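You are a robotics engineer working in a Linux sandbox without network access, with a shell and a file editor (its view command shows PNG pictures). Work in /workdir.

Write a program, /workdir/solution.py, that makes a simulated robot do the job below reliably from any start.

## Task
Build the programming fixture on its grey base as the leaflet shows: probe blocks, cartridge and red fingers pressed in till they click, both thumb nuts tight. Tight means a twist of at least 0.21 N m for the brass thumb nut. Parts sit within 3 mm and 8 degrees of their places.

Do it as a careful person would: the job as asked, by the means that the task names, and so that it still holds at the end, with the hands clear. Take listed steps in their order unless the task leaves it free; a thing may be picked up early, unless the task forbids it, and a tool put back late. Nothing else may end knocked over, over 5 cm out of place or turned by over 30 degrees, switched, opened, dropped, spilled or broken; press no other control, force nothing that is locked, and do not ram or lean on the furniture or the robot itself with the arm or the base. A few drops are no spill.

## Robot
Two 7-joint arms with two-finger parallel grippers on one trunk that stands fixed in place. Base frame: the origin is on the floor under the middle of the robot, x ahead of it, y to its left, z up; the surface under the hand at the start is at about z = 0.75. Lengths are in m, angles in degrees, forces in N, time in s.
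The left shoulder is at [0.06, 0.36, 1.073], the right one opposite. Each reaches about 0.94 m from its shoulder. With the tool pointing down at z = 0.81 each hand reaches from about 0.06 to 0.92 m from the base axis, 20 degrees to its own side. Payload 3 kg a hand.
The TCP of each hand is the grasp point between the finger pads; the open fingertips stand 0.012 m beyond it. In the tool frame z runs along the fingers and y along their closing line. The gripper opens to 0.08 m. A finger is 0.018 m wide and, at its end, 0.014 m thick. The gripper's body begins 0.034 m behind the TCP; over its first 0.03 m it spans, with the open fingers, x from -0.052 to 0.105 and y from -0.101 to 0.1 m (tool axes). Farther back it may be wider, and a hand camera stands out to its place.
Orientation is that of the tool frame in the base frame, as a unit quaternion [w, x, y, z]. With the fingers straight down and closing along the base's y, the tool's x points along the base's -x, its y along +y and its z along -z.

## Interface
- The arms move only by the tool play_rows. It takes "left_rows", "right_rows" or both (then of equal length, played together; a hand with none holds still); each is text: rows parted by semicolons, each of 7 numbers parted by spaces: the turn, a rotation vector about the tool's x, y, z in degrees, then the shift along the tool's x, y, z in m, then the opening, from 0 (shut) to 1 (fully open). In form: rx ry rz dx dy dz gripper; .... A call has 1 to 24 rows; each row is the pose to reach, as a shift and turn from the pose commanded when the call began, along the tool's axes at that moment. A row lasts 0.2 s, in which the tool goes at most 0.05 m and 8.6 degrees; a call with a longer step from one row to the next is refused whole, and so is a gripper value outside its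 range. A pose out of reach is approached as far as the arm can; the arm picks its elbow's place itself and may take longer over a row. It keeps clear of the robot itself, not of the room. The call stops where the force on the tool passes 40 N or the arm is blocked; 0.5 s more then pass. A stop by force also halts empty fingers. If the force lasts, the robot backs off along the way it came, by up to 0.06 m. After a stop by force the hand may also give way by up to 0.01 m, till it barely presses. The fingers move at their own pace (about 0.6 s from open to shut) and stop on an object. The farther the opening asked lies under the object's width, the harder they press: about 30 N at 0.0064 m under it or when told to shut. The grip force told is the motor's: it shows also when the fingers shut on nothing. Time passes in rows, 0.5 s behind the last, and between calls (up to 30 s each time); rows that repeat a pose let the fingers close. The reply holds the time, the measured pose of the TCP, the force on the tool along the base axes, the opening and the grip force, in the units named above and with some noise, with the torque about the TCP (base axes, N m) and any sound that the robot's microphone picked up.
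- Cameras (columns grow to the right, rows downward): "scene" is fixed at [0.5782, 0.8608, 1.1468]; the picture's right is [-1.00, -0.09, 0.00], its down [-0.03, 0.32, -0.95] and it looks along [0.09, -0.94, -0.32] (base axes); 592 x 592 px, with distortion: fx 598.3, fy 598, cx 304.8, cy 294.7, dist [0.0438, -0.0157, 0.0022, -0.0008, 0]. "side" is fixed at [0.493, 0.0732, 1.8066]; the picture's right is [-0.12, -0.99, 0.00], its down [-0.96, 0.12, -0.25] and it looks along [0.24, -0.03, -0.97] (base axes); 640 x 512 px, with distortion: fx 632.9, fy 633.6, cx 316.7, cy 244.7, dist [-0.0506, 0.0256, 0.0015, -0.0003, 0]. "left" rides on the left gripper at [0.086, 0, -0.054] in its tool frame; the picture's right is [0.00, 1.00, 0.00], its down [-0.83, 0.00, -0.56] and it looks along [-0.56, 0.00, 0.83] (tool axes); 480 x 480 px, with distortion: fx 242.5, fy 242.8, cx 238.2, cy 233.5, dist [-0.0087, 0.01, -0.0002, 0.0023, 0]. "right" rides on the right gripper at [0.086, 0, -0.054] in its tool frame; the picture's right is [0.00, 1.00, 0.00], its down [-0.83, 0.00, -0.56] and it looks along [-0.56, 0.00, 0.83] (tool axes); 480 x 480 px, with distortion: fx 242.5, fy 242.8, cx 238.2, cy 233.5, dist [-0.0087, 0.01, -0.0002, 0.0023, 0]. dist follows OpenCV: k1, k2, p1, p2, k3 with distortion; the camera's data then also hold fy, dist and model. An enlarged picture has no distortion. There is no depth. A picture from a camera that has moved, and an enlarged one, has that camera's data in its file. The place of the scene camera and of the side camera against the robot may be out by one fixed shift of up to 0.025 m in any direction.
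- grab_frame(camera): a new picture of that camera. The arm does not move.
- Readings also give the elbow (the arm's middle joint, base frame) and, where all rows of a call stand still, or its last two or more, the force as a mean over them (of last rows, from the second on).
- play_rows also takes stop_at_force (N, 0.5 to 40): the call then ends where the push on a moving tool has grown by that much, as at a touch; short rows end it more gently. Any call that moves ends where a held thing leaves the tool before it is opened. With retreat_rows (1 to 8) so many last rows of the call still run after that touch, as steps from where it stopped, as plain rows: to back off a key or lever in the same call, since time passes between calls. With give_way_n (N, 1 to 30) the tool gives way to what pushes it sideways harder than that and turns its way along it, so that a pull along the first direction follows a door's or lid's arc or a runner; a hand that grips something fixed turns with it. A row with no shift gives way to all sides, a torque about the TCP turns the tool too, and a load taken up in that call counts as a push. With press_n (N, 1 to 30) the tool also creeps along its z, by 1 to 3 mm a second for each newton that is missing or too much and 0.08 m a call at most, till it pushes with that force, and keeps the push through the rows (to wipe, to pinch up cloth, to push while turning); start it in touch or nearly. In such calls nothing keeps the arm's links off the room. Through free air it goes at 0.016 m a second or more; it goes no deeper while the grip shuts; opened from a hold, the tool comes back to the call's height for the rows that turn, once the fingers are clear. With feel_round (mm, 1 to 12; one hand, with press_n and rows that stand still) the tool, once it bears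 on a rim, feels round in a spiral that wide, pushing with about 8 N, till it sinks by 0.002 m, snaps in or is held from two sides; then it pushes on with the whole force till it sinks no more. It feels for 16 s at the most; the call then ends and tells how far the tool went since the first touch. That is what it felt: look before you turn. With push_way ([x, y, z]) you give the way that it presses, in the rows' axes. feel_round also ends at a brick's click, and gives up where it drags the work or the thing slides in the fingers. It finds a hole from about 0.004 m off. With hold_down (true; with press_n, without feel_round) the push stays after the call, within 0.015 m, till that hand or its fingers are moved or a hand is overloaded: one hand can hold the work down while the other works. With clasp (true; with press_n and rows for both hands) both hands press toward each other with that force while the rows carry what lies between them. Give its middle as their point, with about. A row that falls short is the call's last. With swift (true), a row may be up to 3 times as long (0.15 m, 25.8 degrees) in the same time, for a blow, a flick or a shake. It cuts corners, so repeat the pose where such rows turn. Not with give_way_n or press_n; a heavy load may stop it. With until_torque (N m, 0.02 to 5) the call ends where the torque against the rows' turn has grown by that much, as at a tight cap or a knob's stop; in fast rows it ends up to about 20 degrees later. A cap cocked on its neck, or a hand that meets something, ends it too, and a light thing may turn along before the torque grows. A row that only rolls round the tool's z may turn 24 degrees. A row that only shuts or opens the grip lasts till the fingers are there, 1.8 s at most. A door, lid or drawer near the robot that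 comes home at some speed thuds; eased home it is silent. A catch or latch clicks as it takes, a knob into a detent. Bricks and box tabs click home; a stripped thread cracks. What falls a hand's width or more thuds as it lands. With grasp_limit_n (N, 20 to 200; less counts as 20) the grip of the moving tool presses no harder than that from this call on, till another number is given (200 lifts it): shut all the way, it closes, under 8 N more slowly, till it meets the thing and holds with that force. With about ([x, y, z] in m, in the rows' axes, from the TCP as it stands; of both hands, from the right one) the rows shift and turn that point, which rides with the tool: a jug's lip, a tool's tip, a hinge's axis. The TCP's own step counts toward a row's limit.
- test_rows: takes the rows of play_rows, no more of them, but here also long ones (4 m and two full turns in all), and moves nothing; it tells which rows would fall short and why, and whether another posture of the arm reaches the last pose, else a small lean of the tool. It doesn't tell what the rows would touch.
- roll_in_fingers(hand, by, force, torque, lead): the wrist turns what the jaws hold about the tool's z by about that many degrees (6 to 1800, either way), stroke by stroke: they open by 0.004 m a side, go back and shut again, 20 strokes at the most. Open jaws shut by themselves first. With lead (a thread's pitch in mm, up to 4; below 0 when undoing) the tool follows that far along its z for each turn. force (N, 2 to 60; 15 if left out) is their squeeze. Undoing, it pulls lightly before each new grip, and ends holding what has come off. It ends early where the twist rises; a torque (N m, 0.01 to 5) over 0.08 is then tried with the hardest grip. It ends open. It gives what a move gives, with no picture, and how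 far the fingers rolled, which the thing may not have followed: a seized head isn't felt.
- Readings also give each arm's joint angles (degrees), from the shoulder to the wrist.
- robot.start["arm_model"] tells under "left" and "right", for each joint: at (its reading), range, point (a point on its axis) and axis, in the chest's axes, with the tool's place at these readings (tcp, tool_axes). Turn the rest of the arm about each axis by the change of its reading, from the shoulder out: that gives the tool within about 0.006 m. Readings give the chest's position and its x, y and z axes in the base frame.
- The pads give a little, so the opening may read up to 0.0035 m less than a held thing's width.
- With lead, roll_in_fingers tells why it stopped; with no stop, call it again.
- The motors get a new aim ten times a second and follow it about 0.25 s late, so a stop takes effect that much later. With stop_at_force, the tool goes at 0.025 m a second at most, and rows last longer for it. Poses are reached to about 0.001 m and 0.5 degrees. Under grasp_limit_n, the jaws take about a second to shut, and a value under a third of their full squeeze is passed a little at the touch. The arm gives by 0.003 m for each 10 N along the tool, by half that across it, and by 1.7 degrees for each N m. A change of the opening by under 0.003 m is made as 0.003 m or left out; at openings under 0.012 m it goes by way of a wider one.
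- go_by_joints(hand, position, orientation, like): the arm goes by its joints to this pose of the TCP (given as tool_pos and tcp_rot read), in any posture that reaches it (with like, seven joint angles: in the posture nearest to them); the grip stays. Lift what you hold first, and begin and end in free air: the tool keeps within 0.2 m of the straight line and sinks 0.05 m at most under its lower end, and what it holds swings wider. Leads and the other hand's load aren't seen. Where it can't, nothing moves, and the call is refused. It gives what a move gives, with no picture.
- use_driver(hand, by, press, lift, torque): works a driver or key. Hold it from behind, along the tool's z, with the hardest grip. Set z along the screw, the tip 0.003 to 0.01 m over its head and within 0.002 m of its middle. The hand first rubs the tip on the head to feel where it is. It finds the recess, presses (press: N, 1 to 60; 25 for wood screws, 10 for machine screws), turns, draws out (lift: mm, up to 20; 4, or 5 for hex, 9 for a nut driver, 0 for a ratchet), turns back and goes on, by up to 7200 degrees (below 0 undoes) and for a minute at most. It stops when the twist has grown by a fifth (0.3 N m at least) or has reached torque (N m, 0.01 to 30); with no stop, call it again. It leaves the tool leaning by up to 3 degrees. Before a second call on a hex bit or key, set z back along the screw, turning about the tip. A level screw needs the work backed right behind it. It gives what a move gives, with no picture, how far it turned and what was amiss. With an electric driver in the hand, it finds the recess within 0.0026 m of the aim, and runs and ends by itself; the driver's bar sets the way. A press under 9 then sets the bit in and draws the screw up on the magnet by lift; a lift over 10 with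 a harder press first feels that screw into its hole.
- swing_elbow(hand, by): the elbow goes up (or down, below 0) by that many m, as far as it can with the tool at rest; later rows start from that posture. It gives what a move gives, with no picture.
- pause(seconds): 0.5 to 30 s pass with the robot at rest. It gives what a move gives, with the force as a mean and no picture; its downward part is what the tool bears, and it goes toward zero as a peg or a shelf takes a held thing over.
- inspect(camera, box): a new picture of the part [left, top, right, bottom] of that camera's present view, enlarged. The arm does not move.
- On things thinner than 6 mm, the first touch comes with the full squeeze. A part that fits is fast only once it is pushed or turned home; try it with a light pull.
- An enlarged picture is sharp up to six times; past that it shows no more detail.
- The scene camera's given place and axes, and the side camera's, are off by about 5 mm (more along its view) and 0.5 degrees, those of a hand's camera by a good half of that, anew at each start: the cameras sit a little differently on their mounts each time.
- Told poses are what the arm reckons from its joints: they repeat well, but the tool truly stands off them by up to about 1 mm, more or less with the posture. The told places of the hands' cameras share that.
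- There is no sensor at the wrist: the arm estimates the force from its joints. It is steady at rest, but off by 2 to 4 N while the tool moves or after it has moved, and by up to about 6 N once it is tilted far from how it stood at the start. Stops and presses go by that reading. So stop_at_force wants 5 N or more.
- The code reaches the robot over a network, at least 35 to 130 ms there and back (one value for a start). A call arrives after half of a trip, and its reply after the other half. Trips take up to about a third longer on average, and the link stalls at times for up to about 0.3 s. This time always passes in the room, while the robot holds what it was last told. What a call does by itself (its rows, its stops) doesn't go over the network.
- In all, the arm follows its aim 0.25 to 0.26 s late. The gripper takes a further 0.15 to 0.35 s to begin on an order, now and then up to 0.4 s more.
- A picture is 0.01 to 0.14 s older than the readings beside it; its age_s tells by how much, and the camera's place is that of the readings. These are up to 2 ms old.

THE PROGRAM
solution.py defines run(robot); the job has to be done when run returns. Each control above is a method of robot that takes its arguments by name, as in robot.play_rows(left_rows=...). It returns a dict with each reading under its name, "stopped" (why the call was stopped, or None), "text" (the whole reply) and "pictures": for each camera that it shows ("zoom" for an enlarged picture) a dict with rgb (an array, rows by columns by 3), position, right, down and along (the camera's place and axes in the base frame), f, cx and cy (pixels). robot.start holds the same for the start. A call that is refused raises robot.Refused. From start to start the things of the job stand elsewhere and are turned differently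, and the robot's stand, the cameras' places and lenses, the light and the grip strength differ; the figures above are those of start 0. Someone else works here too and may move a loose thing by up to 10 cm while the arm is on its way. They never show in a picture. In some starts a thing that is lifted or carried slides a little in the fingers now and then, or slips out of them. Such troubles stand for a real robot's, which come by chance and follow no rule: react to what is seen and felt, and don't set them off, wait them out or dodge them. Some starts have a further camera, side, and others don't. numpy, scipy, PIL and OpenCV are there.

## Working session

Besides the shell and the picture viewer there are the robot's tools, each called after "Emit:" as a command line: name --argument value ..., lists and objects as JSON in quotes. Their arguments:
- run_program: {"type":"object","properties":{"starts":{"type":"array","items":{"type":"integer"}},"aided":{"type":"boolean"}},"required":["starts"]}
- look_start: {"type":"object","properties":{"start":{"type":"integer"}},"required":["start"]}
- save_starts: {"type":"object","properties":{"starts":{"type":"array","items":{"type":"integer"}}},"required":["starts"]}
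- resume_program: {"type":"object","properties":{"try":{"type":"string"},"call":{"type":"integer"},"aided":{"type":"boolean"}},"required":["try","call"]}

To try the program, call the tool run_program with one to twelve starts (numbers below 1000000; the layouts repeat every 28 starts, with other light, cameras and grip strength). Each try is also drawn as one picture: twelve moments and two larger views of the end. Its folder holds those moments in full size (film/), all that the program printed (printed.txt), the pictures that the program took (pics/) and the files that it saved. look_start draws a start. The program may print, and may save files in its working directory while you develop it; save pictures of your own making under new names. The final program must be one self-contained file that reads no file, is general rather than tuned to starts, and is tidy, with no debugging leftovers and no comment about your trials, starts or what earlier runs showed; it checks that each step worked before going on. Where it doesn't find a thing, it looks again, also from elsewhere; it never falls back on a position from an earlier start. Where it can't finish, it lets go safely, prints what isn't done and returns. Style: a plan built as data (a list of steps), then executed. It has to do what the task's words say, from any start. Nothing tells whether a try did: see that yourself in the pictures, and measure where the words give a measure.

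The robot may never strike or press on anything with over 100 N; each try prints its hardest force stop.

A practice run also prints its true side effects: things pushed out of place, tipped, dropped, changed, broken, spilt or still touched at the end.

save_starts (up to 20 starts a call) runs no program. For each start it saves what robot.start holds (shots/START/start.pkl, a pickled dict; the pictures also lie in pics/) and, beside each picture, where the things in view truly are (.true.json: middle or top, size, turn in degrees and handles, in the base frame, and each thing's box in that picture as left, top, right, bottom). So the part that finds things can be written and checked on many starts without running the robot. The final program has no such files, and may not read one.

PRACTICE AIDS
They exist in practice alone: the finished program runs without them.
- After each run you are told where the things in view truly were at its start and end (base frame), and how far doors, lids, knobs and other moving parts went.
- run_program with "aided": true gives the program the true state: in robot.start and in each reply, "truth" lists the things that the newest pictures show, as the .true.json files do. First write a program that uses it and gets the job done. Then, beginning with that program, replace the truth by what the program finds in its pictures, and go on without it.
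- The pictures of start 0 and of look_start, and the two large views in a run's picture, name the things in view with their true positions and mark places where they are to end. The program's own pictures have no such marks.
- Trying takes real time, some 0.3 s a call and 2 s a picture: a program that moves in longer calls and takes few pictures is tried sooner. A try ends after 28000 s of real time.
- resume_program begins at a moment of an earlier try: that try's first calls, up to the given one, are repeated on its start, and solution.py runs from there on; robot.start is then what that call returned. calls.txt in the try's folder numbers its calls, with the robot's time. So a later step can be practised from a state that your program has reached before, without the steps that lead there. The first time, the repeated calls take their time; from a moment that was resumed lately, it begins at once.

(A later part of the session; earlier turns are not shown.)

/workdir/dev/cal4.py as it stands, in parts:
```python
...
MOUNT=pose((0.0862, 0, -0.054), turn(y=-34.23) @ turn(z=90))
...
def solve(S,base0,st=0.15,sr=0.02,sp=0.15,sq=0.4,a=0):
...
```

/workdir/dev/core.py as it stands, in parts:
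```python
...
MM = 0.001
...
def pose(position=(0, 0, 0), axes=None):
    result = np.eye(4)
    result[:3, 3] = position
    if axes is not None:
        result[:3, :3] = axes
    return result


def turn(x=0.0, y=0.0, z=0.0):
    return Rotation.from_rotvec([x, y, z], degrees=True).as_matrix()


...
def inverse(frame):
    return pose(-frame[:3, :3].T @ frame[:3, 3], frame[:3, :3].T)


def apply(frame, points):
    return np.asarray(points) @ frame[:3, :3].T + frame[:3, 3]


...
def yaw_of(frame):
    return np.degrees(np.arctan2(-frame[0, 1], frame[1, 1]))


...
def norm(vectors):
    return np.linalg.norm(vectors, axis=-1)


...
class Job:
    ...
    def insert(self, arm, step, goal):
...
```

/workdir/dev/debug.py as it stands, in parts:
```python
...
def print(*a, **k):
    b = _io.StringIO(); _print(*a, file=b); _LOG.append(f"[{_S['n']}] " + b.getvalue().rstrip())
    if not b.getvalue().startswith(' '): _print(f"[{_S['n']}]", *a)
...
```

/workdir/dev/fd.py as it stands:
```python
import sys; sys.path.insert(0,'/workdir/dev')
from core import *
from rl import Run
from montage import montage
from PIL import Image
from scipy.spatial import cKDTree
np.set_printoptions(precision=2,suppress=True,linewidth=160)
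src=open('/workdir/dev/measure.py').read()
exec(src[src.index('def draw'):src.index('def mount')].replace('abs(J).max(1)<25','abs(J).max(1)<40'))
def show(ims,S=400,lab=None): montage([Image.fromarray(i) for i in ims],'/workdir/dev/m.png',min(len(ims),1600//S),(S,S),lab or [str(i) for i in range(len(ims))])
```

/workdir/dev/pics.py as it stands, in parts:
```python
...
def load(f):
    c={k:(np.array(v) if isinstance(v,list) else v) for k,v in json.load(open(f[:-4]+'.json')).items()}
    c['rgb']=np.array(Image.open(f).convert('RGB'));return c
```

```bash
cd /workdir; cat src/g_job.py; cat dev/build.py dev/debug.py
```

```text
# ---------------------------------------------------------------- the job

LOOKOUTS = (("right", 0.68, -0.16, 1.0, 0, -5), ("left", 0.70, 0.32, 1.0, 0, -8), ("right", 0.60, -0.28, 0.96, 0, 5),
            ("left", 0.60, 0.10, 1.0, 0, 0), ("right", 0.72, -0.30, 0.96, 50, 0), ("left", 0.72, 0.38, 0.96, -50, 0))
NUDGES = [np.zeros(3)] + [turn(z=137.5 * k) @ ((0.35 + 0.08 * k) * MM, 0, 0) for k in range(1, 13)]
FIXED = (0.02,) * 6
IN_GRIP = (0.5, 5, 0.5, 2, 0.5, 2)
ATTEMPTS = 7
TORQUE = 0.3


class Job:
    def __init__(self, robot):
        self.robot = robot
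        self.arms = {side: Arm(robot, side) for side in ("right", "left")}
        self.scene = Scene()
        self.busy = None

    # ---- moving about

    def park(self, arm):
        self.travel(arm, pose(arm.shoulder + (0.38, 0.10 * arm.outward, -0.07), tool_axes(0)))

    def use(self, arm):
        """Gives an arm the table to itself, and puts the fixture where this arm's readings have it."""
        if self.busy not in (None, arm):
            self.park(self.busy)
        self.busy = arm
        if arm.base is not None:
            shift = arm.base @ inverse(self.scene.all(BASE)[0].frame)
            for thing in self.scene.things:
                if thing.step or thing.kind is BASE:
                    thing.frame = shift @ thing.frame
        return arm

    def travel(self, arm, goal):
        """Goes to a pose by a level way that passes over everything."""
        start = arm.tool
        cloud = self.scene.cloud(arm.load)
        line = np.linspace(start[:2, 3], goal[:2, 3], 20)
        aside = norm(cloud[:, None, :2] - line).min(axis=1)
        hanging = [(fingers_at(FULL_OPENING)[0].corners, 0.06), (HAND_CORNERS, 0.13)]
        if arm.load:
            corners = apply(arm.held, arm.load.kind.shape.corners)
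            hanging.append((corners, norm(corners).max() + 0.015))
        level = max(cloud[aside < radius, 2].max(initial=self.scene.table) - (corners @ end[2, :3]).min() + 0.012
                    for corners, radius in hanging for end in (start, goal))
        if start[2, 3] < level - 3 * MM:
            arm.move(raised(start, level - start[2, 3]), 0.02)
        arm.move(raised(goal, max(level - goal[2, 3], 0)))
        if goal[2, 3] < level:
            arm.move(goal, 0.015)

    # ---- looking

    def search(self, kinds):
        for side, x, y, z, yaw, lean in LOOKOUTS:
            if not self.scene.missing(kinds):
                return
            arm = self.use(self.arms[side])
            arm.grip = 1.0
            self.travel(arm, pose((x, y, z), tool_axes(yaw, lean)))
            self.scene.survey(arm, kinds)

    def face(self, arm, point, roll, lean, distance):
        """Points the fingers at a place on the base from a distance."""
        axes = tool_axes(arm.bearing(point), lean)
        arm.move(pose(point - distance * axes[:, 2], axes @ turn(z=-roll * arm.outward)))
        arm.wait()

    def calibrate(self, arm):
        """Finds how the hand's camera truly sits, and the base, from all round its contacts and posts."""
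        base = self.scene.all(BASE)[0]
        contacts = apply(base.frame, np.vstack([CONTACTS, CONTACTS * (1, -1, 1)]))
        sightings = []
        for stance in ((70, 18, 0.13), (20, 18, 0.13), (-30, 18, 0.13), (-80, 18, 0.13),
                       (-130, 18, 0.13), (-50, 14, 0.2), (0, 33, 0.17), (0, 12, 0.11)):
            self.face(arm, contacts.mean(axis=0), *stance)
            view = arm.look_at(contacts, 0.015)
            pixels = contact_pixels(view, contacts[0, 2])
            if pixels is not None:
                sightings.append((view, pixels))
                contacts = view.on_plane(pixels, contacts[0])
        if len(sightings) < 5:
            raise Trouble("the base's contacts are not to be seen")
        correction, frame, scatter = solve_camera(sightings, self.scene.table)
        if scatter > 1.5:
            raise Trouble("the views of the base disagree")
        arm.correction = arm.correction @ correction
        views = []
        for x, roll in zip(np.repeat(POSTS, 2), (35, -55, -55, 35)):
            tip = apply(frame, (x * MM, 0, BASE.shape.size[2]))
            self.face(arm, tip, roll, 14, 0.03)
            views.append(arm.look_at(tip, 0.01))
        refined, share = fit(views, POST_TIPS, frame, (0.01, 0.01, 0.2, 0.3, 0.3, 0.3))
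        arm.base = base.frame = refined if share > 0.5 else frame
        self.scene.table = arm.base[2, 3]

    def prepare(self):
        for arm in self.arms.values():
            self.park(arm)
        self.search([BASE])
        if self.scene.missing([BASE]):
            raise Trouble("the grey base is not to be found")
        for arm in self.arms.values():
            self.calibrate(self.use(arm))
        self.search(KINDS)

    def seat(self, step):
        return self.scene.all(step.onto)[0].frame @ pose(np.array(step.place) * MM)

    def check_load(self, arm):
        """Makes sure that the part is still in the fingers, and notes where it has slid to."""
        thing, shape = arm.load, arm.load.kind.shape
        if arm.opening < min(thing.kind.widths) * MM - 5 * MM:
            arm.load = None
            self.scene.forget(thing)
            raise Trouble(f"the {thing.kind.name} slipped out of the fingers")
        thing.frame = arm.tool @ arm.held
        view = self.scene.look_at(arm, thing, 10 * MM)
        _, unmoved = fit([view], shape, thing.frame, FIXED, reaches=(3,))
        fits = [fit([view], shape, thing.frame, IN_GRIP, pivot=arm.tool, reaches=(14, 9, 6, 4, 3))]
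        if fits[0][1] < 0.85:
            guesses = [arm.tool @ pose(axes=turn(y=pitch)) @ arm.held for pitch in range(-45, 46, 3)]
            guess = match(view, shape, guesses, 8 * MM, np.cross(arm.tool[:3, 1], UP))
            fits.append(fit([view], shape, guess, IN_GRIP, pivot=arm.tool, reaches=(14, 9, 6, 4, 3)))
        frame, share = max(fits, key=lambda result: result[1])
        if share > max(unmoved + 0.15, 0.5):
            thing.frame, arm.held = frame, inverse(arm.tool) @ frame

    # ---- taking and setting down

    def pick(self, thing, transfer):
        arm, kind = self.use(transfer.arm), thing.kind
        arm.grip = (transfer.width + SPARE) / FULL_OPENING
        over = kind.shape.size[2] - kind.fingertips * MM
        self.travel(arm, raised(thing.frame @ transfer.grasp, over + 0.035))
        views = []
        for height in (over + 4 * MM, 1 * MM, 0):
            arm.wait()
            views = self.scene.measure(arm, thing, 5 * MM if not views else 2 * MM, views)
            if not views:
                self.scene.forget(thing)
                raise Trouble(f"the {kind.name} is no longer where it was")
            if height:
                arm.move(raised(thing.frame @ transfer.grasp, height), 5 * MM, stop_at_force=9)
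        arm.settle(thing.frame @ transfer.grasp, tolerance=0.45 * MM)
        arm.set_opening(0)
        if abs(arm.opening - transfer.width + MM) > 3 * MM:
            arm.set_opening(arm.opening + SPARE)
            self.scene.forget(thing)
            raise Trouble(f"the fingers missed the {kind.name}")
        self.scene.measure(arm, thing, MM)
        arm.load, arm.held = thing, inverse(arm.tool) @ thing.frame
        arm.move(raised(arm.tool, (kind.shank + 8) * MM), 4 * MM)
        self.check_load(arm)

    def hover(self, arm, goal, height):
        """Carries the part to a height over its goal."""
        self.travel(arm, raised(goal, height) @ inverse(arm.held))
        arm.wait()
        self.check_load(arm)

    def lower(self, arm, goal, rims, end):
        """Lowers the part past each rim to a height (mm) over its goal; where it catches, tries beside."""
        half = arm.load.kind.shape.size[0] / 2 if arm.load.kind.period else 0
        ends = np.unique([(-half, 0, 0), (half, 0, 0)], axis=0)
        stages = MM * np.array([*np.add(rims, 2.5), end - 0.5])
        for top, bottom in zip(stages, stages[1:]):
            for nudge in NUDGES:
                aim = pose(nudge + top * UP) @ goal @ inverse(arm.held)
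                if not reachable(arm, raised(aim, bottom - top), self.scene.cloud(arm.load), self.scene.table):
                    raise Trouble(f"the {arm.load.kind.name} has turned too far in the fingers")
                arm.settle(aim, apply(arm.held, ends), 0.2 * MM + half / 600)
                arm.glide(raised(arm.tool, aim[2, 3] - arm.tool[2, 3] + bottom - top), 1.2 * MM, stop_at_force=7)
                self.check_load(arm)
                height = apply(arm.load.frame, ends)[:, 2].max() - goal[2, 3]
                print("   height", round(height / MM, 1), "of", round(bottom / MM, 1), "nudge", nudge / MM, "off", (arm.load.frame - goal)[:2, 3] / MM)
                if height < bottom + 2.2 * MM:
                    break
                arm.move(raised(arm.tool, 2 * MM))
            else:
                raise Trouble(f"the {arm.load.kind.name} does not go down into its place")

    def release(self, arm, frame):
        arm.set_opening(min(arm.opening, max(arm.load.kind.widths) * MM) + SPARE)
        arm.load.frame, arm.load = frame, None
        arm.move(raised(arm.tool, 0.045), 0.01)
        arm.wait()

    def set_down(self, arm, goal):
        rim = arm.load.kind.shank + 1
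        self.hover(arm, goal, (rim + 12) * MM)
        self.lower(arm, goal, (rim,), 0)
        self.release(arm, goal)

    # ---- fitting

    def aim(self, arm, step, goal):
        """The step's place as the arm sees it from close by, with the part turned as in the goal."""
        if step.onto is not BASE:
            holder = self.scene.all(step.onto)[0]
            view = self.scene.look_at(arm, holder, 0.03, self.seat(step)[:3, 3] + step.rims[0] * MM * UP)
            guess = match(view, holder.kind.shape, [holder.frame], 2 * MM)
            frame, share = fit([view], holder.kind.shape, guess, (0.02, 0.02, 0.3, 1, 1, 0.2))
            if share < 0.5:
                raise Trouble(f"the {holder.kind.name} is not in its place")
            holder.frame = frame
        seat = self.seat(step)
        spin = yaw_of(goal) - yaw_of(seat)
        return seat @ pose(axes=turn(z=spin - wrap(spin, step.kind.period) if step.kind.period else spin))

    def press(self, arm):
        """Presses the part in till it clicks. The push leans toward the shoulder, since the arm gives outward."""
        for force in (27, 30, 30):
            way = turn(z=arm.bearing(arm.tool[:3, 3])) @ (-0.27, 0, -0.96)
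            arm.play([np.eye(4)] * 10, press_n=force, push_way=(way @ arm.tool[:3, :3]).tolist())
            if arm.clicked:
                return
            arm.set_opening(arm.opening + SPARE)
            arm.set_opening(0)
        raise Trouble(f"the {arm.load.kind.name} does not click in")

    def screw(self, arm, goal):
        """Runs the nut down its post till it is tight."""
        arm.set_opening(arm.opening + SPARE)
        arm.settle(pose((*goal[:2, 3], arm.tool[2, 3]), tool_axes(yaw_of(arm.tool))))
        for _ in range(4):
            reply = arm.read(self.robot.roll_in_fingers(hand=arm.side, by=1800, force=20, torque=TORQUE, lead=1.25))
            if "torque asked for" in str(reply["stopped"]):
                return True
        return False

    def confirm(self, arm, step, thing):
        """Looks whether the part sits in its place; if not, notes where it hangs or that it is lost."""
        goal, shape = thing.frame, thing.kind.shape
        view = self.scene.look_at(arm, thing, 6 * MM)
        thing.frame, share = fit([view], shape, match(view, shape, [goal], 2 * MM), (0.1, 0.1, 1, 1, 1, 0.3))
        miss = norm(apply(thing.frame, shape.corners) - apply(goal, shape.corners)).max()
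        print("   confirm", round(share, 2), round(miss / MM, 2))
        if step.finish == "press":
            thing.frame = goal
            return
        if share > 0.45 and miss < 2.2 * MM:
            return
        heights = np.arange(0, step.rims[0] + 2, 2) * MM
        view = self.scene.look_at(arm, thing, 6 * MM, apply(goal, shape.corners) + heights[[0, -1], None, None] * UP)
        guess = match(view, shape, [raised(goal, height) for height in heights], 2 * MM)
        thing.frame, share = fit([view], shape, guess, (3, 3, 1, 1, 1, 3), reaches=(14, 9, 6, 4, 3))
        if share < 0.5:
            self.scene.forget(thing)
        raise Trouble(f"the {thing.kind.name} does not sit in its place")

    def insert(self, arm, step, goal):
        thing, arm.clicked = arm.load, False
        self.hover(arm, goal, (step.rims[0] + 12) * MM)
        goal = self.aim(arm, step, goal)
        self.lower(arm, goal, step.rims, step.end)
        if step.finish == "press":
            self.press(arm)
        tight = step.finish != "screw" or self.screw(arm, goal)
        self.release(arm, goal)
        self.confirm(arm, step, thing)
        if not tight:
            raise Trouble(f"the {thing.kind.name} does not get tight")
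        thing.step = step

    def route(self, step):
        """The loose part and the transfers, by way of the table if need be, that suit a step best."""
        scene, options = self.scene, []
        loose = [thing for thing in scene.all(step.kind) if not thing.step]
        if not loose:
            raise Trouble(f"no {step.kind.name} is to be found")
        base, seat = scene.all(BASE)[0], self.seat(step)
        last = dict(upright=step.finish == "screw", height=step.end * MM * (step.finish == "slide"))
        for thing in [thing for thing in loose if base.covers(thing.middle)] or loose:
            cloud = scene.cloud(thing)
            options += [(thing, [best_transfer(arm, step.kind, thing.frame, seat, cloud, scene.table, **last)])
                        for arm in self.arms.values()]
            if not step.kind.shank and step.kind.shape.size.max() < 0.1:
                spots = [base.frame @ pose((x, y, 0)) for x in np.arange(-0.04, 0.11, 0.02) for y in (-0.13, -0.15, -0.17)]
                spot = max(spots, key=lambda spot: norm(cloud[:, :2] - spot[:2, 3]).min())
                for giver, taker in itertools.permutations(self.arms.values()):
                    options.append((thing, [
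                        best_transfer(giver, step.kind, thing.frame, spot, cloud, scene.table),
                        best_transfer(taker, step.kind, spot, seat, cloud, scene.table, **last)]))
        thing, transfers = min(options, key=lambda option: sum(transfer.cost + 3 for transfer in option[1]))
        if any(np.isinf(transfer.cost) for transfer in transfers):
            raise Trouble(f"no hand can bring the {step.kind.name} to its place")
        return thing, transfers

    def put_back(self, arm, origin):
        """Returns a part that is still in the fingers to where it was taken from."""
        try:
            arm.set_opening(0)
            self.check_load(arm)
            self.set_down(arm, origin)
        except Trouble as trouble:
            print(trouble)
            if arm.load:
                arm.glide(raised(arm.tool, -0.12), 3 * MM, stop_at_force=7)
                self.scene.forget(arm.load)
                self.release(arm, origin)

    def carry_out(self, step):
        for attempt in range(ATTEMPTS):
            try:
                self.search([step.kind])
                thing, (transfer, *later) = self.route(step)
                origin = thing.frame
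                self.pick(thing, transfer)
                if not later:
                    return self.insert(transfer.arm, step, transfer.goal)
                self.set_down(transfer.arm, transfer.goal)
            except Trouble as trouble:
                print(trouble)
                if self.busy.load:
                    self.put_back(self.busy, origin)
        raise Trouble("gave up")


def run(robot):
    job = Job(robot)
    try:
        job.prepare()
        for step in PLAN:
            job.carry_out(step)
    except Trouble as trouble:
        print(trouble)
    job.park(job.busy)
import sys,glob,pickle
s=''.join(open(f).read() for f in sorted(glob.glob('/workdir/src/*.py')))
open('/workdir/dev/core.py','w').write(s)
if len(sys.argv)>1:
    d=open('/workdir/dev/debug.py').read()
    if len(sys.argv)>3:
        st=pickle.load(open(f'/workdir/runs/{sys.argv[2]}/log.pkl','rb'))['states'][int(sys.argv[3])]
        d=d.replace('_RESUME = None',f"_RESUME = (({sys.argv[3]},{sys.argv[4] if len(sys.argv)>4 else 99}), {st!r})");print('resume at call',st['call'])
    s+=d
    if sys.argv[1].endswith('.py'): s+=open(sys.argv[1]).read()
open('/workdir/solution.py','w').write(s);compile(s,'s','exec')


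# ======== debug hooks (development only)
import pickle as _pk, time as _time, traceback as _tb, sys as _sys, io as _io
np.set_printoptions(precision=2, suppress=True, linewidth=170)
_LOG = []; _FITS = []; _S = dict(n=0, truth=None, clock=0, job=None); _STATES = {}
_print = print
def print(*a, **k):
    b = _io.StringIO(); _print(*a, file=b); _LOG.append(f"[{_S['n']}] " + b.getvalue().rstrip())
    if not b.getvalue().startswith(' '): _print(f"[{_S['n']}]", *a)
def _log(*a): print(' ', *a)
def _pp(T): return f"{T[:3,3]*1e3} r{rotvec(T[:3,:3])}"
class _Robot:
    def __init__(s, r): s.r = r; s.start = r.start; s.Refused = r.Refused
    def __getattr__(s, name):
        def call(**kw):
            _S['n'] += 1
            rep = getattr(s.r, name)(**kw)
            if rep.get('truth'): _S['truth'] = rep['truth']
            if 'clock' in rep:
                _S['clock'] = rep['clock']
                side = kw.get('hand') or ('left' if 'left_rows' in kw else 'right' if 'right_rows' in kw else _S['job'].busy.side if _S['job'] and _S['job'].busy and ('heard' in rep['text']) else None)
                if side:
                    extra = [l for l in rep['text'].split('\n') if not l.startswith(('left_', 'right_', 'chest', 'clock')) and 'joints allow' not in l]
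                    opts = {k: (np.round(v, 2).tolist() if isinstance(v, list) else v) for k, v in kw.items() if not k.endswith('_rows')}
                    _log('  call', name[:4], side[0], len(kw.get(side + '_rows', '').split(';')), opts or '', 't', rep['clock'], np.array(rep[side + '_tool_pos']) * 1e3, 'F', rep[side + '_force'], 'o', rep[side + '_opening'], rep[side + '_grasp_force'], 'j4', rep[side + '_joint angles'][3], 'j7', rep[side + '_joint angles'][6], 'STOP' if rep['stopped'] else '', [l[:110] for l in extra if 'as much as was asked' not in l] or '')
            return rep
        return call
_fit = fit
def fit(views, shape, guess, freedom, prior=None, pivot=None, **kw):
    T, q = _fit(views, shape, guess, freedom, prior, pivot, **kw)
    name = next((k.name for k in KINDS if k.shape is shape), '?'); who = _sys._getframe(1).f_code.co_name
    ref = guess if prior is None else prior; ax = np.eye(3) if pivot is None else pivot[:3, :3]
    m = apply(T, shape.middle); tr = ''; lift = 0.004 * T[:3, 2] * (name == 'probe block')
    th = _S['truth']; th = th.get('things') if isinstance(th, dict) else th
    c = [t for t in th or [] if name in t['name'] or name == 'red finger' and 'red' in t['name']]
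    if c:
        t = min(c, key=lambda t: norm(m - t['centre'])); tr = f"true-err {(m + lift - t['centre'])*1e3} tilt {t['tilt']}"
    _log(f' fit#{len(_FITS)}', who, name, len(views), f'q={q:.2f}', m * 1e3, f'yaw {yaw_of(T):.2f} tilt {tilt_of(T):.1f}', 'd', ax.T @ (m - apply(ref, shape.middle)) * 1e3, ax.T @ rotvec(T[:3, :3] @ ref[:3, :3].T), tr)
    v = views[-1]; p, n = v.edges(shape, T)
    _FITS.append(dict(call=v.call, calls=[w.call for w in views], who=who, name=name, q=q, T=T, guess=guess, prior=prior, pivot=None if pivot is None else pivot.copy(), freedom=freedom, px=v.project(apply(T, p)).astype(np.float32), truth=c))
    return T, q
_VIEWS = {}
_view = Arm.view
def _v(self, picture):
    v = _view(self, picture); v.call = _S['n']
    _VIEWS[v.call] = dict(camera=v.camera, tool=self.tool.copy(), opening=self.opening, joints=self.joints, side=self.side, things=[(t.kind.name, t.frame) for t in _S['job'].scene.things], truth=_S['truth'])
    return v
Arm.view = _v
_solve = solve_camera
def solve_camera(s, t):
    r = _solve(s, t); _log('calib', len(s), _pp(r[0]), _pp(r[1]), round(r[2], 2)); return r
def _wrap(name, after=None):
    f = getattr(Job, name)
    def g(self, *a, **k):
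        _S['job'] = self
        if name == 'carry_out':
            _log('=== step', PLAN.index(a[0]), a[0].kind.name, 'clock', _S['clock'], 'real', round(_time.time() - _T0))
            _STATES[PLAN.index(a[0])] = dict(call=_S['n'], table=self.scene.table, busy=self.busy.side, things=[(KINDS.index(t.kind), t.frame.tolist(), PLAN.index(t.step) if t.step else None) for t in self.scene.things], arms={s: (x.correction.tolist(), x.base.tolist()) for s, x in self.arms.items()})
        r = f(self, *a, **k)
        if after: after(self, r)
        return r
    setattr(Job, name, g)
def _routed(self, r):
    for t in r[1]:
        e = t.goal @ t.grasp
        _log('route', r[0].middle * 1e3, t.arm.side, f'cost {t.cost:.1f} width {t.width} lean {np.degrees(np.arcsin(-e[2,0])):.0f} yaw {yaw_of(r[0].frame@t.grasp):.0f} -> {yaw_of(e):.0f} slack {t.arm.slack(e)*1e3:.0f} at', t.grasp[:3, 3] * 1e3)
_wrap('route', _routed); _wrap('carry_out'); _wrap('prepare', lambda s, r: _log('missing', [k.name for k in s.scene.missing()]))
_T0 = _time.time(); _run = run
_RESUME = None
def run(robot):
    robot = _Robot(robot)
    if _RESUME:
        k, st = _RESUME; _S['n'] = st['call']
        robot.start = dict(robot.pause(seconds=0.5)); robot.start['pictures'] = {s: robot.grab_frame(camera=s)['pictures'][s] for s in ('left', 'right')}
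        def prep(self):
            _S['job'] = self; self.scene.table = st['table']; self.busy = self.arms[st['busy']]
            self.scene.things = [Thing(KINDS[a], np.array(b), None if c is None else PLAN[c]) for a, b, c in st['things']]
            for s, (c, b) in st['arms'].items(): self.arms[s].correction = np.array(c); self.arms[s].base = np.array(b)
        Job.prepare = prep; co = Job.carry_out
        Job.carry_out = lambda self, step: co(self, step) if k[0] <= PLAN.index(step) <= k[1] else None
    try: _run(robot)
    except Exception: print('CRASH', _tb.format_exc()[-900:])
    finally:
        _print('real', round(_time.time() - _T0))
        open('log.txt', 'w').write('\n'.join(_LOG) + '\n'); _pk.dump(dict(fits=_FITS, views=_VIEWS, states=_STATES), open('log.pkl', 'wb'))
```

```bash
cd /workdir; cat dev/x_cal.py dev/cal4.py dev/rl.py dev/ed.py dev/lg.sh dev/show.py
```

```text
def _run(robot):
    job = Job(robot); _S['job'] = job
    for arm in job.arms.values(): job.park(arm)
    frame = pose((0.77, 0.04, 0.75), turn(z=-90)); contacts = apply(frame, CONTACTS); c = contacts.mean(0)
    job.scene.things.append(Thing(BASE, frame))
    for arm in job.arms.values():
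        job.use(arm)
        def go(p, side, roll, lean, distance):
            axes = tool_axes(arm.bearing(p) - side * arm.outward, lean)
            arm.move(pose(p - distance * axes[:, 2], axes @ turn(z=-roll * arm.outward))); arm.wait()
        for st in ((0, 70, 18, 0.13), (0, 20, 18, 0.13), (0, -30, 18, 0.13), (0, -80, 18, 0.13), (0, -130, 18, 0.13), (0, -50, 14, 0.2), (0, 0, 33, 0.17), (0, 0, 12, 0.11),
                   (60, 0, 30, 0.14), (60, -70, 30, 0.16), (-60, 0, 30, 0.14), (-60, -90, 30, 0.16), (0, -90, 45, 0.2), (0, -120, 30, 0.12), (0, -30, 12, 0.11)):
            go(c, *st); arm.look_at(contacts, 0.012)
        for by in (-0.08, -0.08, 0.2):
            arm.read(robot.swing_elbow(hand=arm.side, by=by)); arm.wait(); arm.look_at(contacts, 0.012)
        for x in POSTS:
            tip = apply(frame, (x * MM, 0, BASE.shape.size[2]))
            for roll, lean in ((35, 14), (-55, 14), (0, 8), (-100, 8)):
                go(tip, 0, roll, lean, 0.02); arm.look_at(tip, 0.01)
    _pk.dump(robot.start['arm_model'], open('arm.pkl', 'wb'))
import sys,pickle,os; sys.path.insert(0,'/workdir/dev')
from fd import *
TIP=Shape([lathe((3.9,-25),(3.9,-1.3),(3,0))],[ring(3,0)])
MOUNT=pose((0.0862, 0, -0.054), turn(y=-34.23) @ turn(z=90))
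def screws(model,q):
    T=pose((0,0,1.073));out=[]
    for a,p,d in zip(model['axis'],model['point'],np.array(q)-model['at']):
        a=np.array(a);out.append((T[:3,:3]@a,apply(T,p)))
        T=T@pose(p,turn(*a*d))@pose(-np.array(p))
    return np.array(out)
def data(run,side):
    R=Run(run);calls=[c for c in R.views if R.views[c]['side']==side];model=pickle.load(open(R.dir+'/arm.pkl','rb'))[side]
    S=[(R.view(c),contact_pixels(R.view(c),0.7802)) for c in calls[:18]]
    cor,base,sc=solve_camera([s for s in S[:8] if s[1] is not None],0.75);S=[[v.camera,v.centre,v.focal,CONTACTS,px] for v,px in S]
    for c,x in zip(calls[18:],[-82]*4+[82]*4):
        v=R.view(c);v.camera=v.camera@cor;p=np.array([(x,0,98.3)])*MM;T,q=fit([v],TIP,match(v,TIP,[base@pose(p[0])],3*MM),ON_PLANE)
        S.append([v.camera@inverse(cor),v.centre,v.focal,p,v.project(T[None,:3,3]) if q>.6 else None])
    for s,c in zip(S,calls): s+=[screws(model,R.views[c]['joints']),R.views[c]['joints'],np.array(R.picture(c)['position'])-s[0][:3,3]]
    return S,base
def solve(S,base0,st=0.15,sr=0.02,sp=0.15,sq=0.4,a=0):
    S=[s for s in S if s[4] is not None];n=len(S)
    def un(x): return pose(x[:3]*MM,turn(*x[3:6])),base0@pose(x[6:9]*MM,turn(z=x[9]))
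    def res(x):
        c,b=un(x);N=x[17:].reshape(n,6);o=[x[:6]/(4,4,4,.3,.3,.3),x[10:17]/sq,(N/((st,)*3+(sr,)*3)).ravel()]
        for (cam,ce,f,P,px,J,q,D),e in zip(S,N):
            tcp=cam@inverse(MOUNT);w=J[:,0]*x[10:17,None];dp=np.cross(np.radians(w),tcp[:3,3]-J[:,1]).sum(0)
            tcp=pose(tcp[:3,3]+dp+a*D+e[:3]*MM,turn(*(e[3:]+w.sum(0)))@tcp[:3,:3])
            l=apply(inverse(tcp@MOUNT@c)@b,P);o.append((ce+f*l[:,:2]/l[:,2:]-px).ravel()/(sp if len(P)>1 else 1.5))
        o.append(dp/MM)
        return np.concatenate(o)
    r=least_squares(res,np.zeros(17+6*n),max_nfev=5,method='trf',x_scale=30);return *un(r.x),r
if __name__=='__main__':
    f='/tmp/cal4.pkl'
    if not os.path.exists(f): pickle.dump({(s,side):data(f'013_start{s}',side) for s in (2,4,5) for side in('right','left')},open(f,'wb'))
    for k,(S,base) in pickle.load(open(f,'rb')).items():
        print(k,'missing',[i for i,s in enumerate(S) if s[4] is None])
        for kw in (dict(sq=1e-3),dict(),dict(a=1)):
            c,b,r=solve(S,base,**kw);N=r.x[17:].reshape(-1,6)
            print('  ',int(r.cost),'nuis',N.std(0)[:3],'dq',r.x[10:17],'cam',r.x[:6],b[:3,3]*1e3-(770,40,750),'%.2f'%(yaw_of(b)+90))
"""Run loader: R=Run('010_start0'); R.picture(call), R.view(call)"""
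import sys,pickle,glob,json,os; sys.path.insert(0,'/workdir/dev')
import numpy as np
from PIL import Image
class Run:
    def __init__(s,name):
        s.dir='/workdir/runs/'+name; s.log=pickle.load(open(s.dir+'/log.pkl','rb')); s.fits=s.log['fits']; s.views=s.log['views']
        files=sorted([f for f in glob.glob(s.dir+'/pics/*.png') if not os.path.basename(f).startswith('000_')],key=lambda f:int(os.path.basename(f).split('_')[0]))
        calls=sorted(s.views)
        if len(files)<len(calls): print('pictures missing',len(files),len(calls)); s.files=dict(zip(calls,files))
        else: s.files=dict(zip(calls,files[len(files)-len(calls):]))
    def rgb(s,c): return np.array(Image.open(s.files[c]).convert('RGB'))
    def picture(s,c):
        p=json.load(open(s.files[c][:-4]+'.json')); p['rgb']=s.rgb(c)
        if 'f' not in p: p['f']=p['fx']
        return p
    def view(s,c):
        import core
        v=s.views[c]
        return core.View(s.picture(c),v['camera'],[(v['tool'],core.fingers_at(v['opening'])+core.HAND[:1],0.4e-3)])
def sub(path,*pairs):
    path='/workdir/'+path; s=open(path).read()
    for a,b in zip(pairs[::2],pairs[1::2]):
        assert s.count(a)==1,(path,a,s.count(a)); s=s.replace(a,b)
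    open(path,'w').write(s)
def between(path,start,end,new):
    path='/workdir/'+path; s=open(path).read(); assert s.count(start)==1,(start,s.count(start)); i=s.index(start); j=s.index(end,i) if end else len(s)
    open(path,'w').write(s[:i]+new+s[j:])
#!/bin/bash
# lg.sh RUN FROMSTEP TOSTEP [grep pattern]
awk "/=== step $2 /,/=== step $3 /" /workdir/runs/$1/log.txt | sed -e 's/ j4.*j7 [-0-9.]*//' -e 's/  */ /g' -e 's/\[ /[/g' -e 's/ \]/]/g' -e "s/'stop_at_force'/sf/" -e 's/call play //' -e 's/ t [0-9.]* / /' | cut -c1-${W:-260} | grep -E "${4:-.}"
"""show.py RUN SIZE item...  (item: fit number, or cN for the picture of call N)"""
import sys; sys.path.insert(0,'/workdir/dev')
from montage import montage
from rl import *
os.path.exists('/workdir/dev/m.png') and os.remove('/workdir/dev/m.png')
R=Run(sys.argv[1]);F=R.fits;ims=[];lab=[];S=int(sys.argv[2])
for a in sys.argv[3:]:
    f=None if a[0]=='c' else F[int(a)];c=int(a[1:]) if f is None else f['call']
    c=min(R.views,key=lambda k:abs(k-c-0.1));im=R.rgb(c)
    if f:
        for u in f['px']: im[int(round(u[1])):int(round(u[1]))+(2 if S<450 else 1),int(round(u[0])):int(round(u[0]))+(2 if S<450 else 1)]=(255,0,255)
    ims.append(Image.fromarray(im));lab.append(a if f is None else f"{a} c{c} {f['who']} {f['name']} {f['q']:.2f}")
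montage(ims,'/workdir/dev/m.png',min(len(ims),1600//S),(S,S),lab)
```

```bash
cd /workdir; cat > /tmp/c5.py <<'E'
import sys; sys.path.insert(0,'/workdir/dev')
from cal4 import *
D=pickle.load(open('/tmp/cal4.pkl','rb'))
for k,(S,base) in D.items():
    print(k,'missing',[i for i,s in enumerate(S) if s[4] is None])
    for drop in ((),(8,)):
        S2=[list(s) for s in S]
        for i in drop: S2[i][4]=None
        c,b,r=solve(S2,base);N=r.x[17:].reshape(-1,6)
        n=len(N);o=17+6*n;per=[]
        for s in S2:
            if s[4] is None: continue
            m=2*len(s[3]);per.append((r.fun[o:o+m]**2).mean()**.5);o+=m
        print('  ',drop,int(r.cost),'nuis',N.std(0)[:3],'dq',r.x[10:17],'cam',r.x[:6],b[:3,3]*1e3-(770,40,750),'%.2f'%(yaw_of(b)+90))
        if not drop: print('     ',np.round(per,1))
E
ls /tmp/cal4.pkl && timeout 550 python3 /tmp/c5.py
```

```text
/tmp/cal4.pkl
(2, 'right') missing [8]
   () 92 nuis [0.08 0.08 0.1 ] dq [ 0.02 -0.09 -0.01  0.02 -0.07 -0.02 -0.04] cam [ 3.36  0.29 -0.59 -0.16  0.17  0.03] [ 0.25 -0.08  0.65] 0.03
      [0.3 0.5 0.4 0.3 0.3 0.4 0.5 0.4 0.5 0.7 0.4 0.4 0.2 0.4 0.4 0.5 0.4 0.1 0.3 0.2 0.3 0.2 0.6 0.2 1.1]
   (8,) 92 nuis [0.08 0.08 0.1 ] dq [ 0.02 -0.09 -0.01  0.02 -0.07 -0.02 -0.04] cam [ 3.36  0.29 -0.59 -0.16  0.17  0.03] [ 0.25 -0.08  0.65] 0.03
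(2, 'left') missing [8]
   () 111 nuis [0.1  0.11 0.09] dq [ 0.27  0.1  -0.39 -0.18  0.14  0.08  0.14] cam [ 1.24 -1.08  3.91 -0.16  0.29  0.08] [0.5  0.38 0.82] 0.01
      [0.5 0.4 0.4 0.4 0.3 0.4 0.6 0.5 0.5 0.7 0.4 0.6 0.4 0.4 0.4 0.3 0.4 0.2 0.4 0.5 0.5 0.1 0.2 0.1 1.2]
   (8,) 111 nuis [0.1  0.11 0.09] dq [ 0.27  0.1  -0.39 -0.18  0.14  0.08  0.14] cam [ 1.24 -1.08  3.91 -0.16  0.29  0.08] [0.5  0.38 0.82] 0.01
(4, 'right') missing []
   () 1394 nuis [0.25 0.2  0.25] dq [ 0.11 -0.   -0.16 -0.01  0.13 -0.26 -0.16] cam [ 1.49  2.33  2.86 -0.04  0.03 -0.11] [ 0.21  1.   -0.6 ] 0.18
      [0.4 0.6 0.4 0.5 0.5 0.5 0.7 0.7 6.2 0.9 0.6 0.5 0.6 0.5 0.5 0.5 0.4 0.5 0.2 0.2 0.7 0.9 0.3 1.  0.6 0.4]
   (8,) 105 nuis [0.09 0.09 0.1 ] dq [ 0.11 -0.06 -0.15  0.01  0.13 -0.15 -0.08] cam [ 1.3   2.55  2.36 -0.11  0.06 -0.07] [-0.14  0.6   0.47] 0.06
(4, 'left') missing [8]
   () 121 nuis [0.08 0.11 0.09] dq [ 0.01 -0.02 -0.01 -0.    0.    0.01 -0.13] cam [-0.28 -3.34 -2.75  0.18 -0.05  0.06] [ 0.15 -0.14  0.65] -0.07
      [0.4 0.7 0.4 0.4 0.4 0.5 0.6 0.5 0.6 0.6 0.4 0.6 0.4 0.4 0.5 0.4 0.4 0.2 0.3 0.4 0.3 0.1 0.2 0.  0.3]
   (8,) 121 nuis [0.08 0.11 0.09] dq [ 0.01 -0.02 -0.01 -0.    0.    0.01 -0.13] cam [-0.28 -3.34 -2.75  0.18 -0.05  0.06] [ 0.15 -0.14  0.65] -0.07
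(5, 'right') missing []
   () 1428 nuis [0.27 0.19 0.24] dq [ 0.05  0.05 -0.09 -0.1   0.25 -0.08  0.08] cam [-0.29 -1.06  2.24  0.33 -0.15 -0.02] [ 0.22  1.22 -0.72] 0.17
      [0.4 0.7 0.7 0.5 0.5 0.6 0.8 0.8 6.2 0.8 0.7 0.4 0.7 0.6 0.5 0.5 0.4 0.6 0.2 0.3 0.3 0.6 0.6 0.9 0.4 0.1]
   (8,) 130 nuis [0.09 0.1  0.12] dq [ 0.05 -0.02 -0.08 -0.08  0.24  0.04  0.16] cam [-0.46 -0.79  1.7   0.27 -0.13  0.04] [-0.18  0.9   0.43] 0.04
(5, 'left') missing [8]
   () 106 nuis [0.1  0.11 0.11] dq [ 0.03  0.04 -0.03 -0.02 -0.04 -0.01 -0.02] cam [ 0.17  1.47  0.86  0.1  -0.08 -0.01] [-0.12  0.08 -0.14] -0.01
      [0.3 0.4 0.5 0.4 0.3 0.5 0.5 0.5 0.5 0.5 0.5 0.6 0.3 0.4 0.4 0.5 0.5 0.4 0.3 0.4 0.6 0.1 0.4 0.  0.4]
   (8,) 106 nuis [0.1  0.11 0.11] dq [ 0.03  0.04 -0.03 -0.02 -0.04 -0.01 -0.02] cam [ 0.17  1.47  0.86  0.1  -0.08 -0.01] [-0.12  0.08 -0.14] -0.01
```

```bash
cd /workdir; cat > /tmp/c6.py <<'E'
import sys; sys.path.insert(0,'/workdir/dev')
from cal4 import *
D=pickle.load(open('/tmp/cal4.pkl','rb'))
def tiperr(S,r,base0):
    x=r.x;c=pose(x[:3]*MM,turn(*x[3:6]));b=base0@pose(x[6:9]*MM,turn(z=x[9]));E=[]
    for cam,ce,f,P,px,J,q,Dd in S[18:]:
        tcp=cam@inverse(MOUNT);w=J[:,0]*x[10:17,None];dp=np.cross(np.radians(w),tcp[:3,3]-J[:,1]).sum(0)
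        C=pose(tcp[:3,3]+dp,turn(*w.sum(0))@tcp[:3,:3])@MOUNT@c
        ray=C[:3,:3]@np.r_[(px[0]-ce)/f,1];p=apply(b,P[0]);s=C[:3,3]+ray*(p[2]-C[2,3])/ray[2]
        E.append((s-p)[:2]/MM)
    return np.array(E)
sets={'8':range(8),'14':[i for i in range(15) if i!=8],'17':[i for i in range(18) if i!=8],'14+4tips':[i for i in range(15) if i!=8]+[18,19,22,23],'17+4tips':[i for i in range(18) if i!=8]+[18,19,22,23],'all':[i for i in range(26) if i!=8]}
for name,keep in sets.items():
    print(name)
    for k,(S,base) in D.items():
        S2=[list(s) for s in S]
        for i in range(26):
            if i not in keep: S2[i][4]=None
        c,b,r=solve(S2,base,sq=0.25,st=.12,sp=0.1);E=tiperr(S,r,base)
        print('  ',k,'rms %.2f max %.2f'%((E**2).sum(1).mean()**.5,norm(E).max()),'mean',E[:4].mean(0),E[4:].mean(0),'cam',r.x[:3],'%.2f'%(yaw_of(b)+90))
E
timeout 570 python3 /tmp/c6.py
```

```text
8
   (2, 'right') rms 0.41 max 0.54 mean [-0.02  0.41] [ 0.13 -0.17] cam [ 3.36  0.36 -0.64] -0.03
   (2, 'left') rms 0.28 max 0.37 mean [-0.14  0.18] [0.22 0.06] cam [ 1.3  -0.85  3.68] -0.11
   (4, 'right') rms 0.29 max 0.47 mean [0.14 0.05] [-0.01  0.08] cam [1.24 2.96 1.85] 0.09
   (4, 'left') rms 0.23 max 0.42 mean [ 0.   -0.13] [ 0.11 -0.05] cam [-0.1  -2.85 -3.38] -0.11
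   (5, 'right') rms 0.45 max 0.63 mean [-0.05 -0.39] [-0.29 -0.18] cam [-0.36 -1.11  2.1 ] 0.05
   (5, 'left') rms 0.26 max 0.46 mean [-0.06 -0.03] [0.14 0.05] cam [0.17 1.6  0.81] -0.04
14
   (2, 'right') rms 0.29 max 0.47 mean [0.2  0.08] [-0.03 -0.16] cam [ 3.3   0.31 -0.6 ] 0.03
   (2, 'left') rms 0.23 max 0.43 mean [-0.02  0.11] [ 0.18 -0.09] cam [ 1.21 -0.98  3.86] -0.05
   (4, 'right') rms 0.25 max 0.35 mean [ 0.11 -0.07] [-0.08 -0.05] cam [1.26 2.53 2.38] 0.05
   (4, 'left') rms 0.20 max 0.37 mean [ 0.04 -0.08] [ 0.05 -0.03] cam [-0.19 -3.29 -2.8 ] -0.06
   (5, 'right') rms 0.15 max 0.26 mean [-0.05  0.05] [-0.11  0.02] cam [-0.42 -0.77  1.68] 0.03
   (5, 'left') rms 0.26 max 0.35 mean [-0.08  0.03] [0.03 0.15] cam [0.15 1.49 0.89] -0.00
17
   (2, 'right') rms 0.33 max 0.60 mean [0.29 0.16] [-0.01 -0.15] cam [ 3.3   0.3  -0.64] 0.04
   (2, 'left') rms 0.27 max 0.45 mean [0.01 0.09] [ 0.2  -0.17] cam [ 1.17 -1.07  3.89] -0.05
   (4, 'right') rms 0.25 max 0.38 mean [ 0.13 -0.03] [-0.04 -0.03] cam [1.25 2.56 2.35] 0.05
   (4, 'left') rms 0.21 max 0.38 mean [ 0.03 -0.11] [ 0.1  -0.07] cam [-0.2  -3.33 -2.8 ] -0.07
   (5, 'right') rms 0.18 max 0.33 mean [-0.06 -0.  ] [-0.15  0.  ] cam [-0.39 -0.81  1.72] 0.03
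   (5, 'left') rms 0.25 max 0.33 mean [-0.09  0.02] [0.01 0.09] cam [0.15 1.43 0.92] -0.01
14+4tips
   (2, 'right') rms 0.27 max 0.41 mean [0.14 0.06] [-0.04 -0.16] cam [ 3.31  0.3  -0.57] 0.02
   (2, 'left') rms 0.21 max 0.37 mean [-0.05  0.12] [ 0.12 -0.06] cam [ 1.19 -1.    3.91] -0.01
   (4, 'right') rms 0.23 max 0.32 mean [ 0.08 -0.01] [-0.04 -0.02] cam [1.27 2.54 2.37] 0.07
   (4, 'left') rms 0.19 max 0.35 mean [ 0.04 -0.06] [ 0.03 -0.01] cam [-0.19 -3.29 -2.78] -0.06
   (5, 'right') rms 0.14 max 0.25 mean [-0.06  0.06] [-0.1   0.03] cam [-0.41 -0.77  1.69] 0.04
   (5, 'left') rms 0.26 max 0.36 mean [-0.07  0.04] [0.04 0.15] cam [0.16 1.49 0.87] -0.01
17+4tips
   (2, 'right') rms 0.31 max 0.55 mean [0.25 0.14] [-0.02 -0.15] cam [ 3.32  0.29 -0.62] 0.03
   (2, 'left') rms 0.25 max 0.41 mean [-0.02  0.11] [ 0.16 -0.15] cam [ 1.16 -1.08  3.91] -0.02
   (4, 'right') rms 0.24 max 0.37 mean [ 0.11 -0.  ] [-0.02 -0.01] cam [1.26 2.57 2.34] 0.07
   (4, 'left') rms 0.20 max 0.36 mean [ 0.03 -0.09] [ 0.08 -0.06] cam [-0.2  -3.32 -2.78] -0.06
   (5, 'right') rms 0.16 max 0.30 mean [-0.06  0.01] [-0.14  0.01] cam [-0.38 -0.8   1.72] 0.04
   (5, 'left') rms 0.25 max 0.33 mean [-0.09  0.03] [0.03 0.1 ] cam [0.17 1.43 0.9 ] -0.01
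all
   (2, 'right') rms 0.31 max 0.56 mean [0.24 0.14] [-0.03 -0.14] cam [ 3.33  0.3  -0.6 ] 0.03
   (2, 'left') rms 0.25 max 0.41 mean [-0.01  0.1 ] [ 0.16 -0.15] cam [ 1.16 -1.07  3.9 ] 0.02
   (4, 'right') rms 0.24 max 0.36 mean [ 0.11 -0.02] [-0.03 -0.02] cam [1.25 2.56 2.35] 0.05
   (4, 'left') rms 0.19 max 0.35 mean [ 0.02 -0.09] [ 0.07 -0.05] cam [-0.21 -3.33 -2.75] -0.07
   (5, 'right') rms 0.15 max 0.29 mean [-0.04  0.01] [-0.13  0.01] cam [-0.38 -0.79  1.71] 0.04
   (5, 'left') rms 0.24 max 0.35 mean [-0.07  0.01] [0.04 0.07] cam [0.18 1.46 0.87] -0.01
```

```bash
cd /workdir; W=230 dev/lg.sh 012_start4 6 10 'step|fit#|route|missed' | head -40
```

```text
[386] === step 6 locating pin clock 421.8 real 302
[386] route [858.43 -224.92 783.75] right cost 6.1 width 0.009000000000000001 lean 24 yaw 10 -> 20 slack 34 at [0.49 -2.8 23.52]
[391] fit#132 measure locating pin 1 q=0.80 [855.89 -225.65 783.75] yaw -92.28 tilt 0.0 d [-0.34 -0.17 -0.] [0. -0. -2.53] true-err [-5.11 0.35 1.75] tilt 0
[394] fit#133 measure locating pin 1 q=0.47 [851.51 -225.75 783.75] yaw -93.39 tilt 0.0 d [-0.75 -0.1 -0.] [-0. -0. -1.11] true-err [-9.49 0.25 1.75] tilt 0
[397] fit#134 measure locating pin 1 q=0.47 [847.14 -225.71 783.75] yaw -95.65 tilt 0.0 d [-0.67 0.05 -0.] [0. 0. -2.26] true-err [-13.86 0.29 1.75] tilt 0
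[400] the fingers missed the locating pin
[404] fit#135 survey locating pin 1 q=0.95 [858.09 -224.99 783.75] yaw -89.81 tilt 0.0 d [-0.05 0.06 -0.] [-0. -0. 0.19] true-err [-2.91 1.01 1.75] tilt 0
[404] route [858.09 -224.99 783.75] right cost 6.1 width 0.009000000000000001 lean 24 yaw 10 -> 20 slack 34 at [0.49 -2.8 23.52]
[407] fit#136 measure locating pin 1 q=0.77 [856.3 -225.87 783.75] yaw -87.75 tilt 0.0 d [-0.17 -0.11 -0.] [-0. -0. 2.07] true-err [-4.7 0.13 1.75] tilt 0
[410] fit#137 measure locating pin 1 q=0.48 [852.36 -226.5 783.75] yaw -87.75 tilt 0.0 d [-0.5 -0.06 -0.] [-0. 0. -0.] true-err [-8.64 -0.5 1.75] tilt 0
[413] fit#138 measure locating pin 1 q=0.44 [846.19 -227.34 783.75] yaw -86.92 tilt 0.0 d [-1.5 -0.02 -0.] [-0. 0. 0.83] true-err [-14.81 -1.34 1.75] tilt 0
[420] the fingers missed the locating pin
[424] fit#139 survey locating pin 1 q=0.98 [858.81 -224.79 783.75] yaw -89.47 tilt 0.0 d [0. -0.18 -0.] [-0. 0. 0.53] true-err [-2.19 1.21 1.75] tilt 0
[424] route [858.81 -224.79 783.75] right cost 6.1 width 0.009000000000000001 lean 24 yaw 11 -> 20 slack 34 at [0.49 -2.8 23.52]
[427] fit#140 measure locating pin 1 q=0.74 [856.69 -225.8 783.75] yaw -87.20 tilt 0.0 d [-0.22 -0.18 -0.] [-0. -0. 2.27] true-err [-4.31 0.2 1.75] tilt 0
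[430] fit#141 measure locating pin 1 q=0.43 [852.16 -226.56 783.75] yaw -89.26 tilt 0.0 d [-0.69 -0.07 -0.] [-0. 0. -2.05] true-err [-8.84 -0.56 1.75] tilt 0
[433] fit#142 measure locating pin 1 q=0.46 [846.2 -226.78 783.75] yaw -88.94 tilt 0.0 d [-1.15 0.06 -0.] [-0. 0. 0.31] true-err [-14.8 -0.78 1.75] tilt 0
[438] the fingers missed the locating pin
[442] fit#143 survey locating pin 1 q=0.98 [858.39 -224.96 783.75] yaw -89.48 tilt 0.0 d [0.26 0.09 -0.] [-0. 0. 0.52] true-err [-2.61 1.04 1.75] tilt 0
[442] route [858.39 -224.96 783.75] right cost 6.1 width 0.009000000000000001 lean 24 yaw 11 -> 20 slack 34 at [0.49 -2.8 23.52]
[445] fit#144 measure locating pin 1 q=0.78 [855.84 -225.53 783.75] yaw -86.76 tilt 0.0 d [-0.25 0.01 -0.] [0. -0. 2.71] true-err [-5.16 0.47 1.75] tilt 0
[448] fit#145 measure locating pin 1 q=0.53 [852.87 -226.62 783.75] yaw -86.16 tilt 0.0 d [-0.47 -0.1 -0.] [0. 0. 0.6] true-err [-8.13 -0.62 1.75] tilt 0
[451] fit#146 measure locating pin 1 q=0.50 [847.61 -227.26 783.75] yaw -83.03 tilt 0.0 d [-0.99 -0.04 -0.] [0. 0. 3.13] true-err [-13.39 -1.26 1.75] tilt 0
[456] the fingers missed the locating pin
[460] fit#147 survey locating pin 1 q=0.93 [858.8 -223.88 783.75] yaw -89.64 tilt 0.0 d [0.01 -0.27 -0.] [-0. 0. 0.36] true-err [-2.2 2.12 1.75] tilt 0
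[460] route [858.8 -223.88 783.75] right cost 6.1 width 0.009000000000000001 lean 24 yaw 10 -> 20 slack 34 at [0.49 -2.8 23.52]
[463] fit#148 measure locating pin 1 q=0.83 [856.51 -225.22 783.75] yaw -93.39 tilt 0.0 d [-0.14 0.05 -0.] [0. 0. -3.75] true-err [-4.49 0.78 1.75] tilt 0
[466] fit#149 measure locating pin 1 q=0.51 [852.65 -225.15 783.75] yaw -92.35 tilt 0.0 d [-0.39 0.15 -0.] [0. 0. 1.04] true-err [-8.35 0.85 1.75] tilt 0
[469] fit#150 measure locating pin 1 q=0.42 [845.85 -225.29 783.75] yaw -90.66 tilt 0.0 d [-1.46 0.19 -0.] [-0. 0. 1.69] true-err [-15.15 0.71 1.75] tilt 0
[474] the fingers missed the locating pin
[478] fit#151 survey locating pin 1 q=0.93 [858.77 -224.17 783.75] yaw -89.68 tilt 0.0 d [-0.03 -0.05 -0.] [-0. 0. 0.32] true-err [-2.23 1.83 1.75] tilt 0
[478] route [858.77 -224.17 783.75] right cost 6.1 width 0.009000000000000001 lean 24 yaw 10 -> 20 slack 34 at [0.49 -2.8 23.52]
[481] fit#152 measure locating pin 1 q=0.74 [856.43 -225.51 783.75] yaw -86.33 tilt 0.0 d [-0.21 -0.15 -0.] [-0. -0. 3.34] true-err [-4.57 0.49 1.75] tilt 0
[484] fit#153 measure locating pin 1 q=0.53 [852.91 -226.31 783.75] yaw -86.71 tilt 0.0 d [-0.46 -0.1 0.] [0. -0. -0.38] true-err [-8.09 -0.31 1.75] tilt 0
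[487] fit#154 measure locating pin 1 q=0.54 [848.7 -226.42 783.75] yaw -85.95 tilt 0.0 d [-0.94 -0.08 -0.] [-0. -0. 0.76] true-err [-12.3 -0.42 1.75] tilt 0
[492] the fingers missed the locating pin
[496] fit#155 survey locating pin 1 q=0.96 [859.28 -224.49 783.75] yaw -89.38 tilt 0.0 d [-0.19 -0.32 -0.] [-0. 0. 0.62] true-err [-2.72 1.51 1.75] tilt 0
[496] route [859.28 -224.49 783.75] right cost 6.1 width 0.009000000000000001 lean 24 yaw 11 -> 20 slack 34 at [0.49 -2.8 23.52]
[499] fit#156 measure locating pin 1 q=0.77 [857.56 -225.19 783.75] yaw -86.59 tilt 0.0 d [-0.34 -0.13 -0.] [-0. -0. 2.78] true-err [-4.44 0.81 1.75] tilt 0
[502] fit#157 measure locating pin 1 q=0.51 [853.25 -225.92 783.75] yaw -83.41 tilt 0.0 d [-0.56 0.11 -0.] [-0. 0. 3.18] true-err [-8.75 0.08 1.75] tilt 0
```

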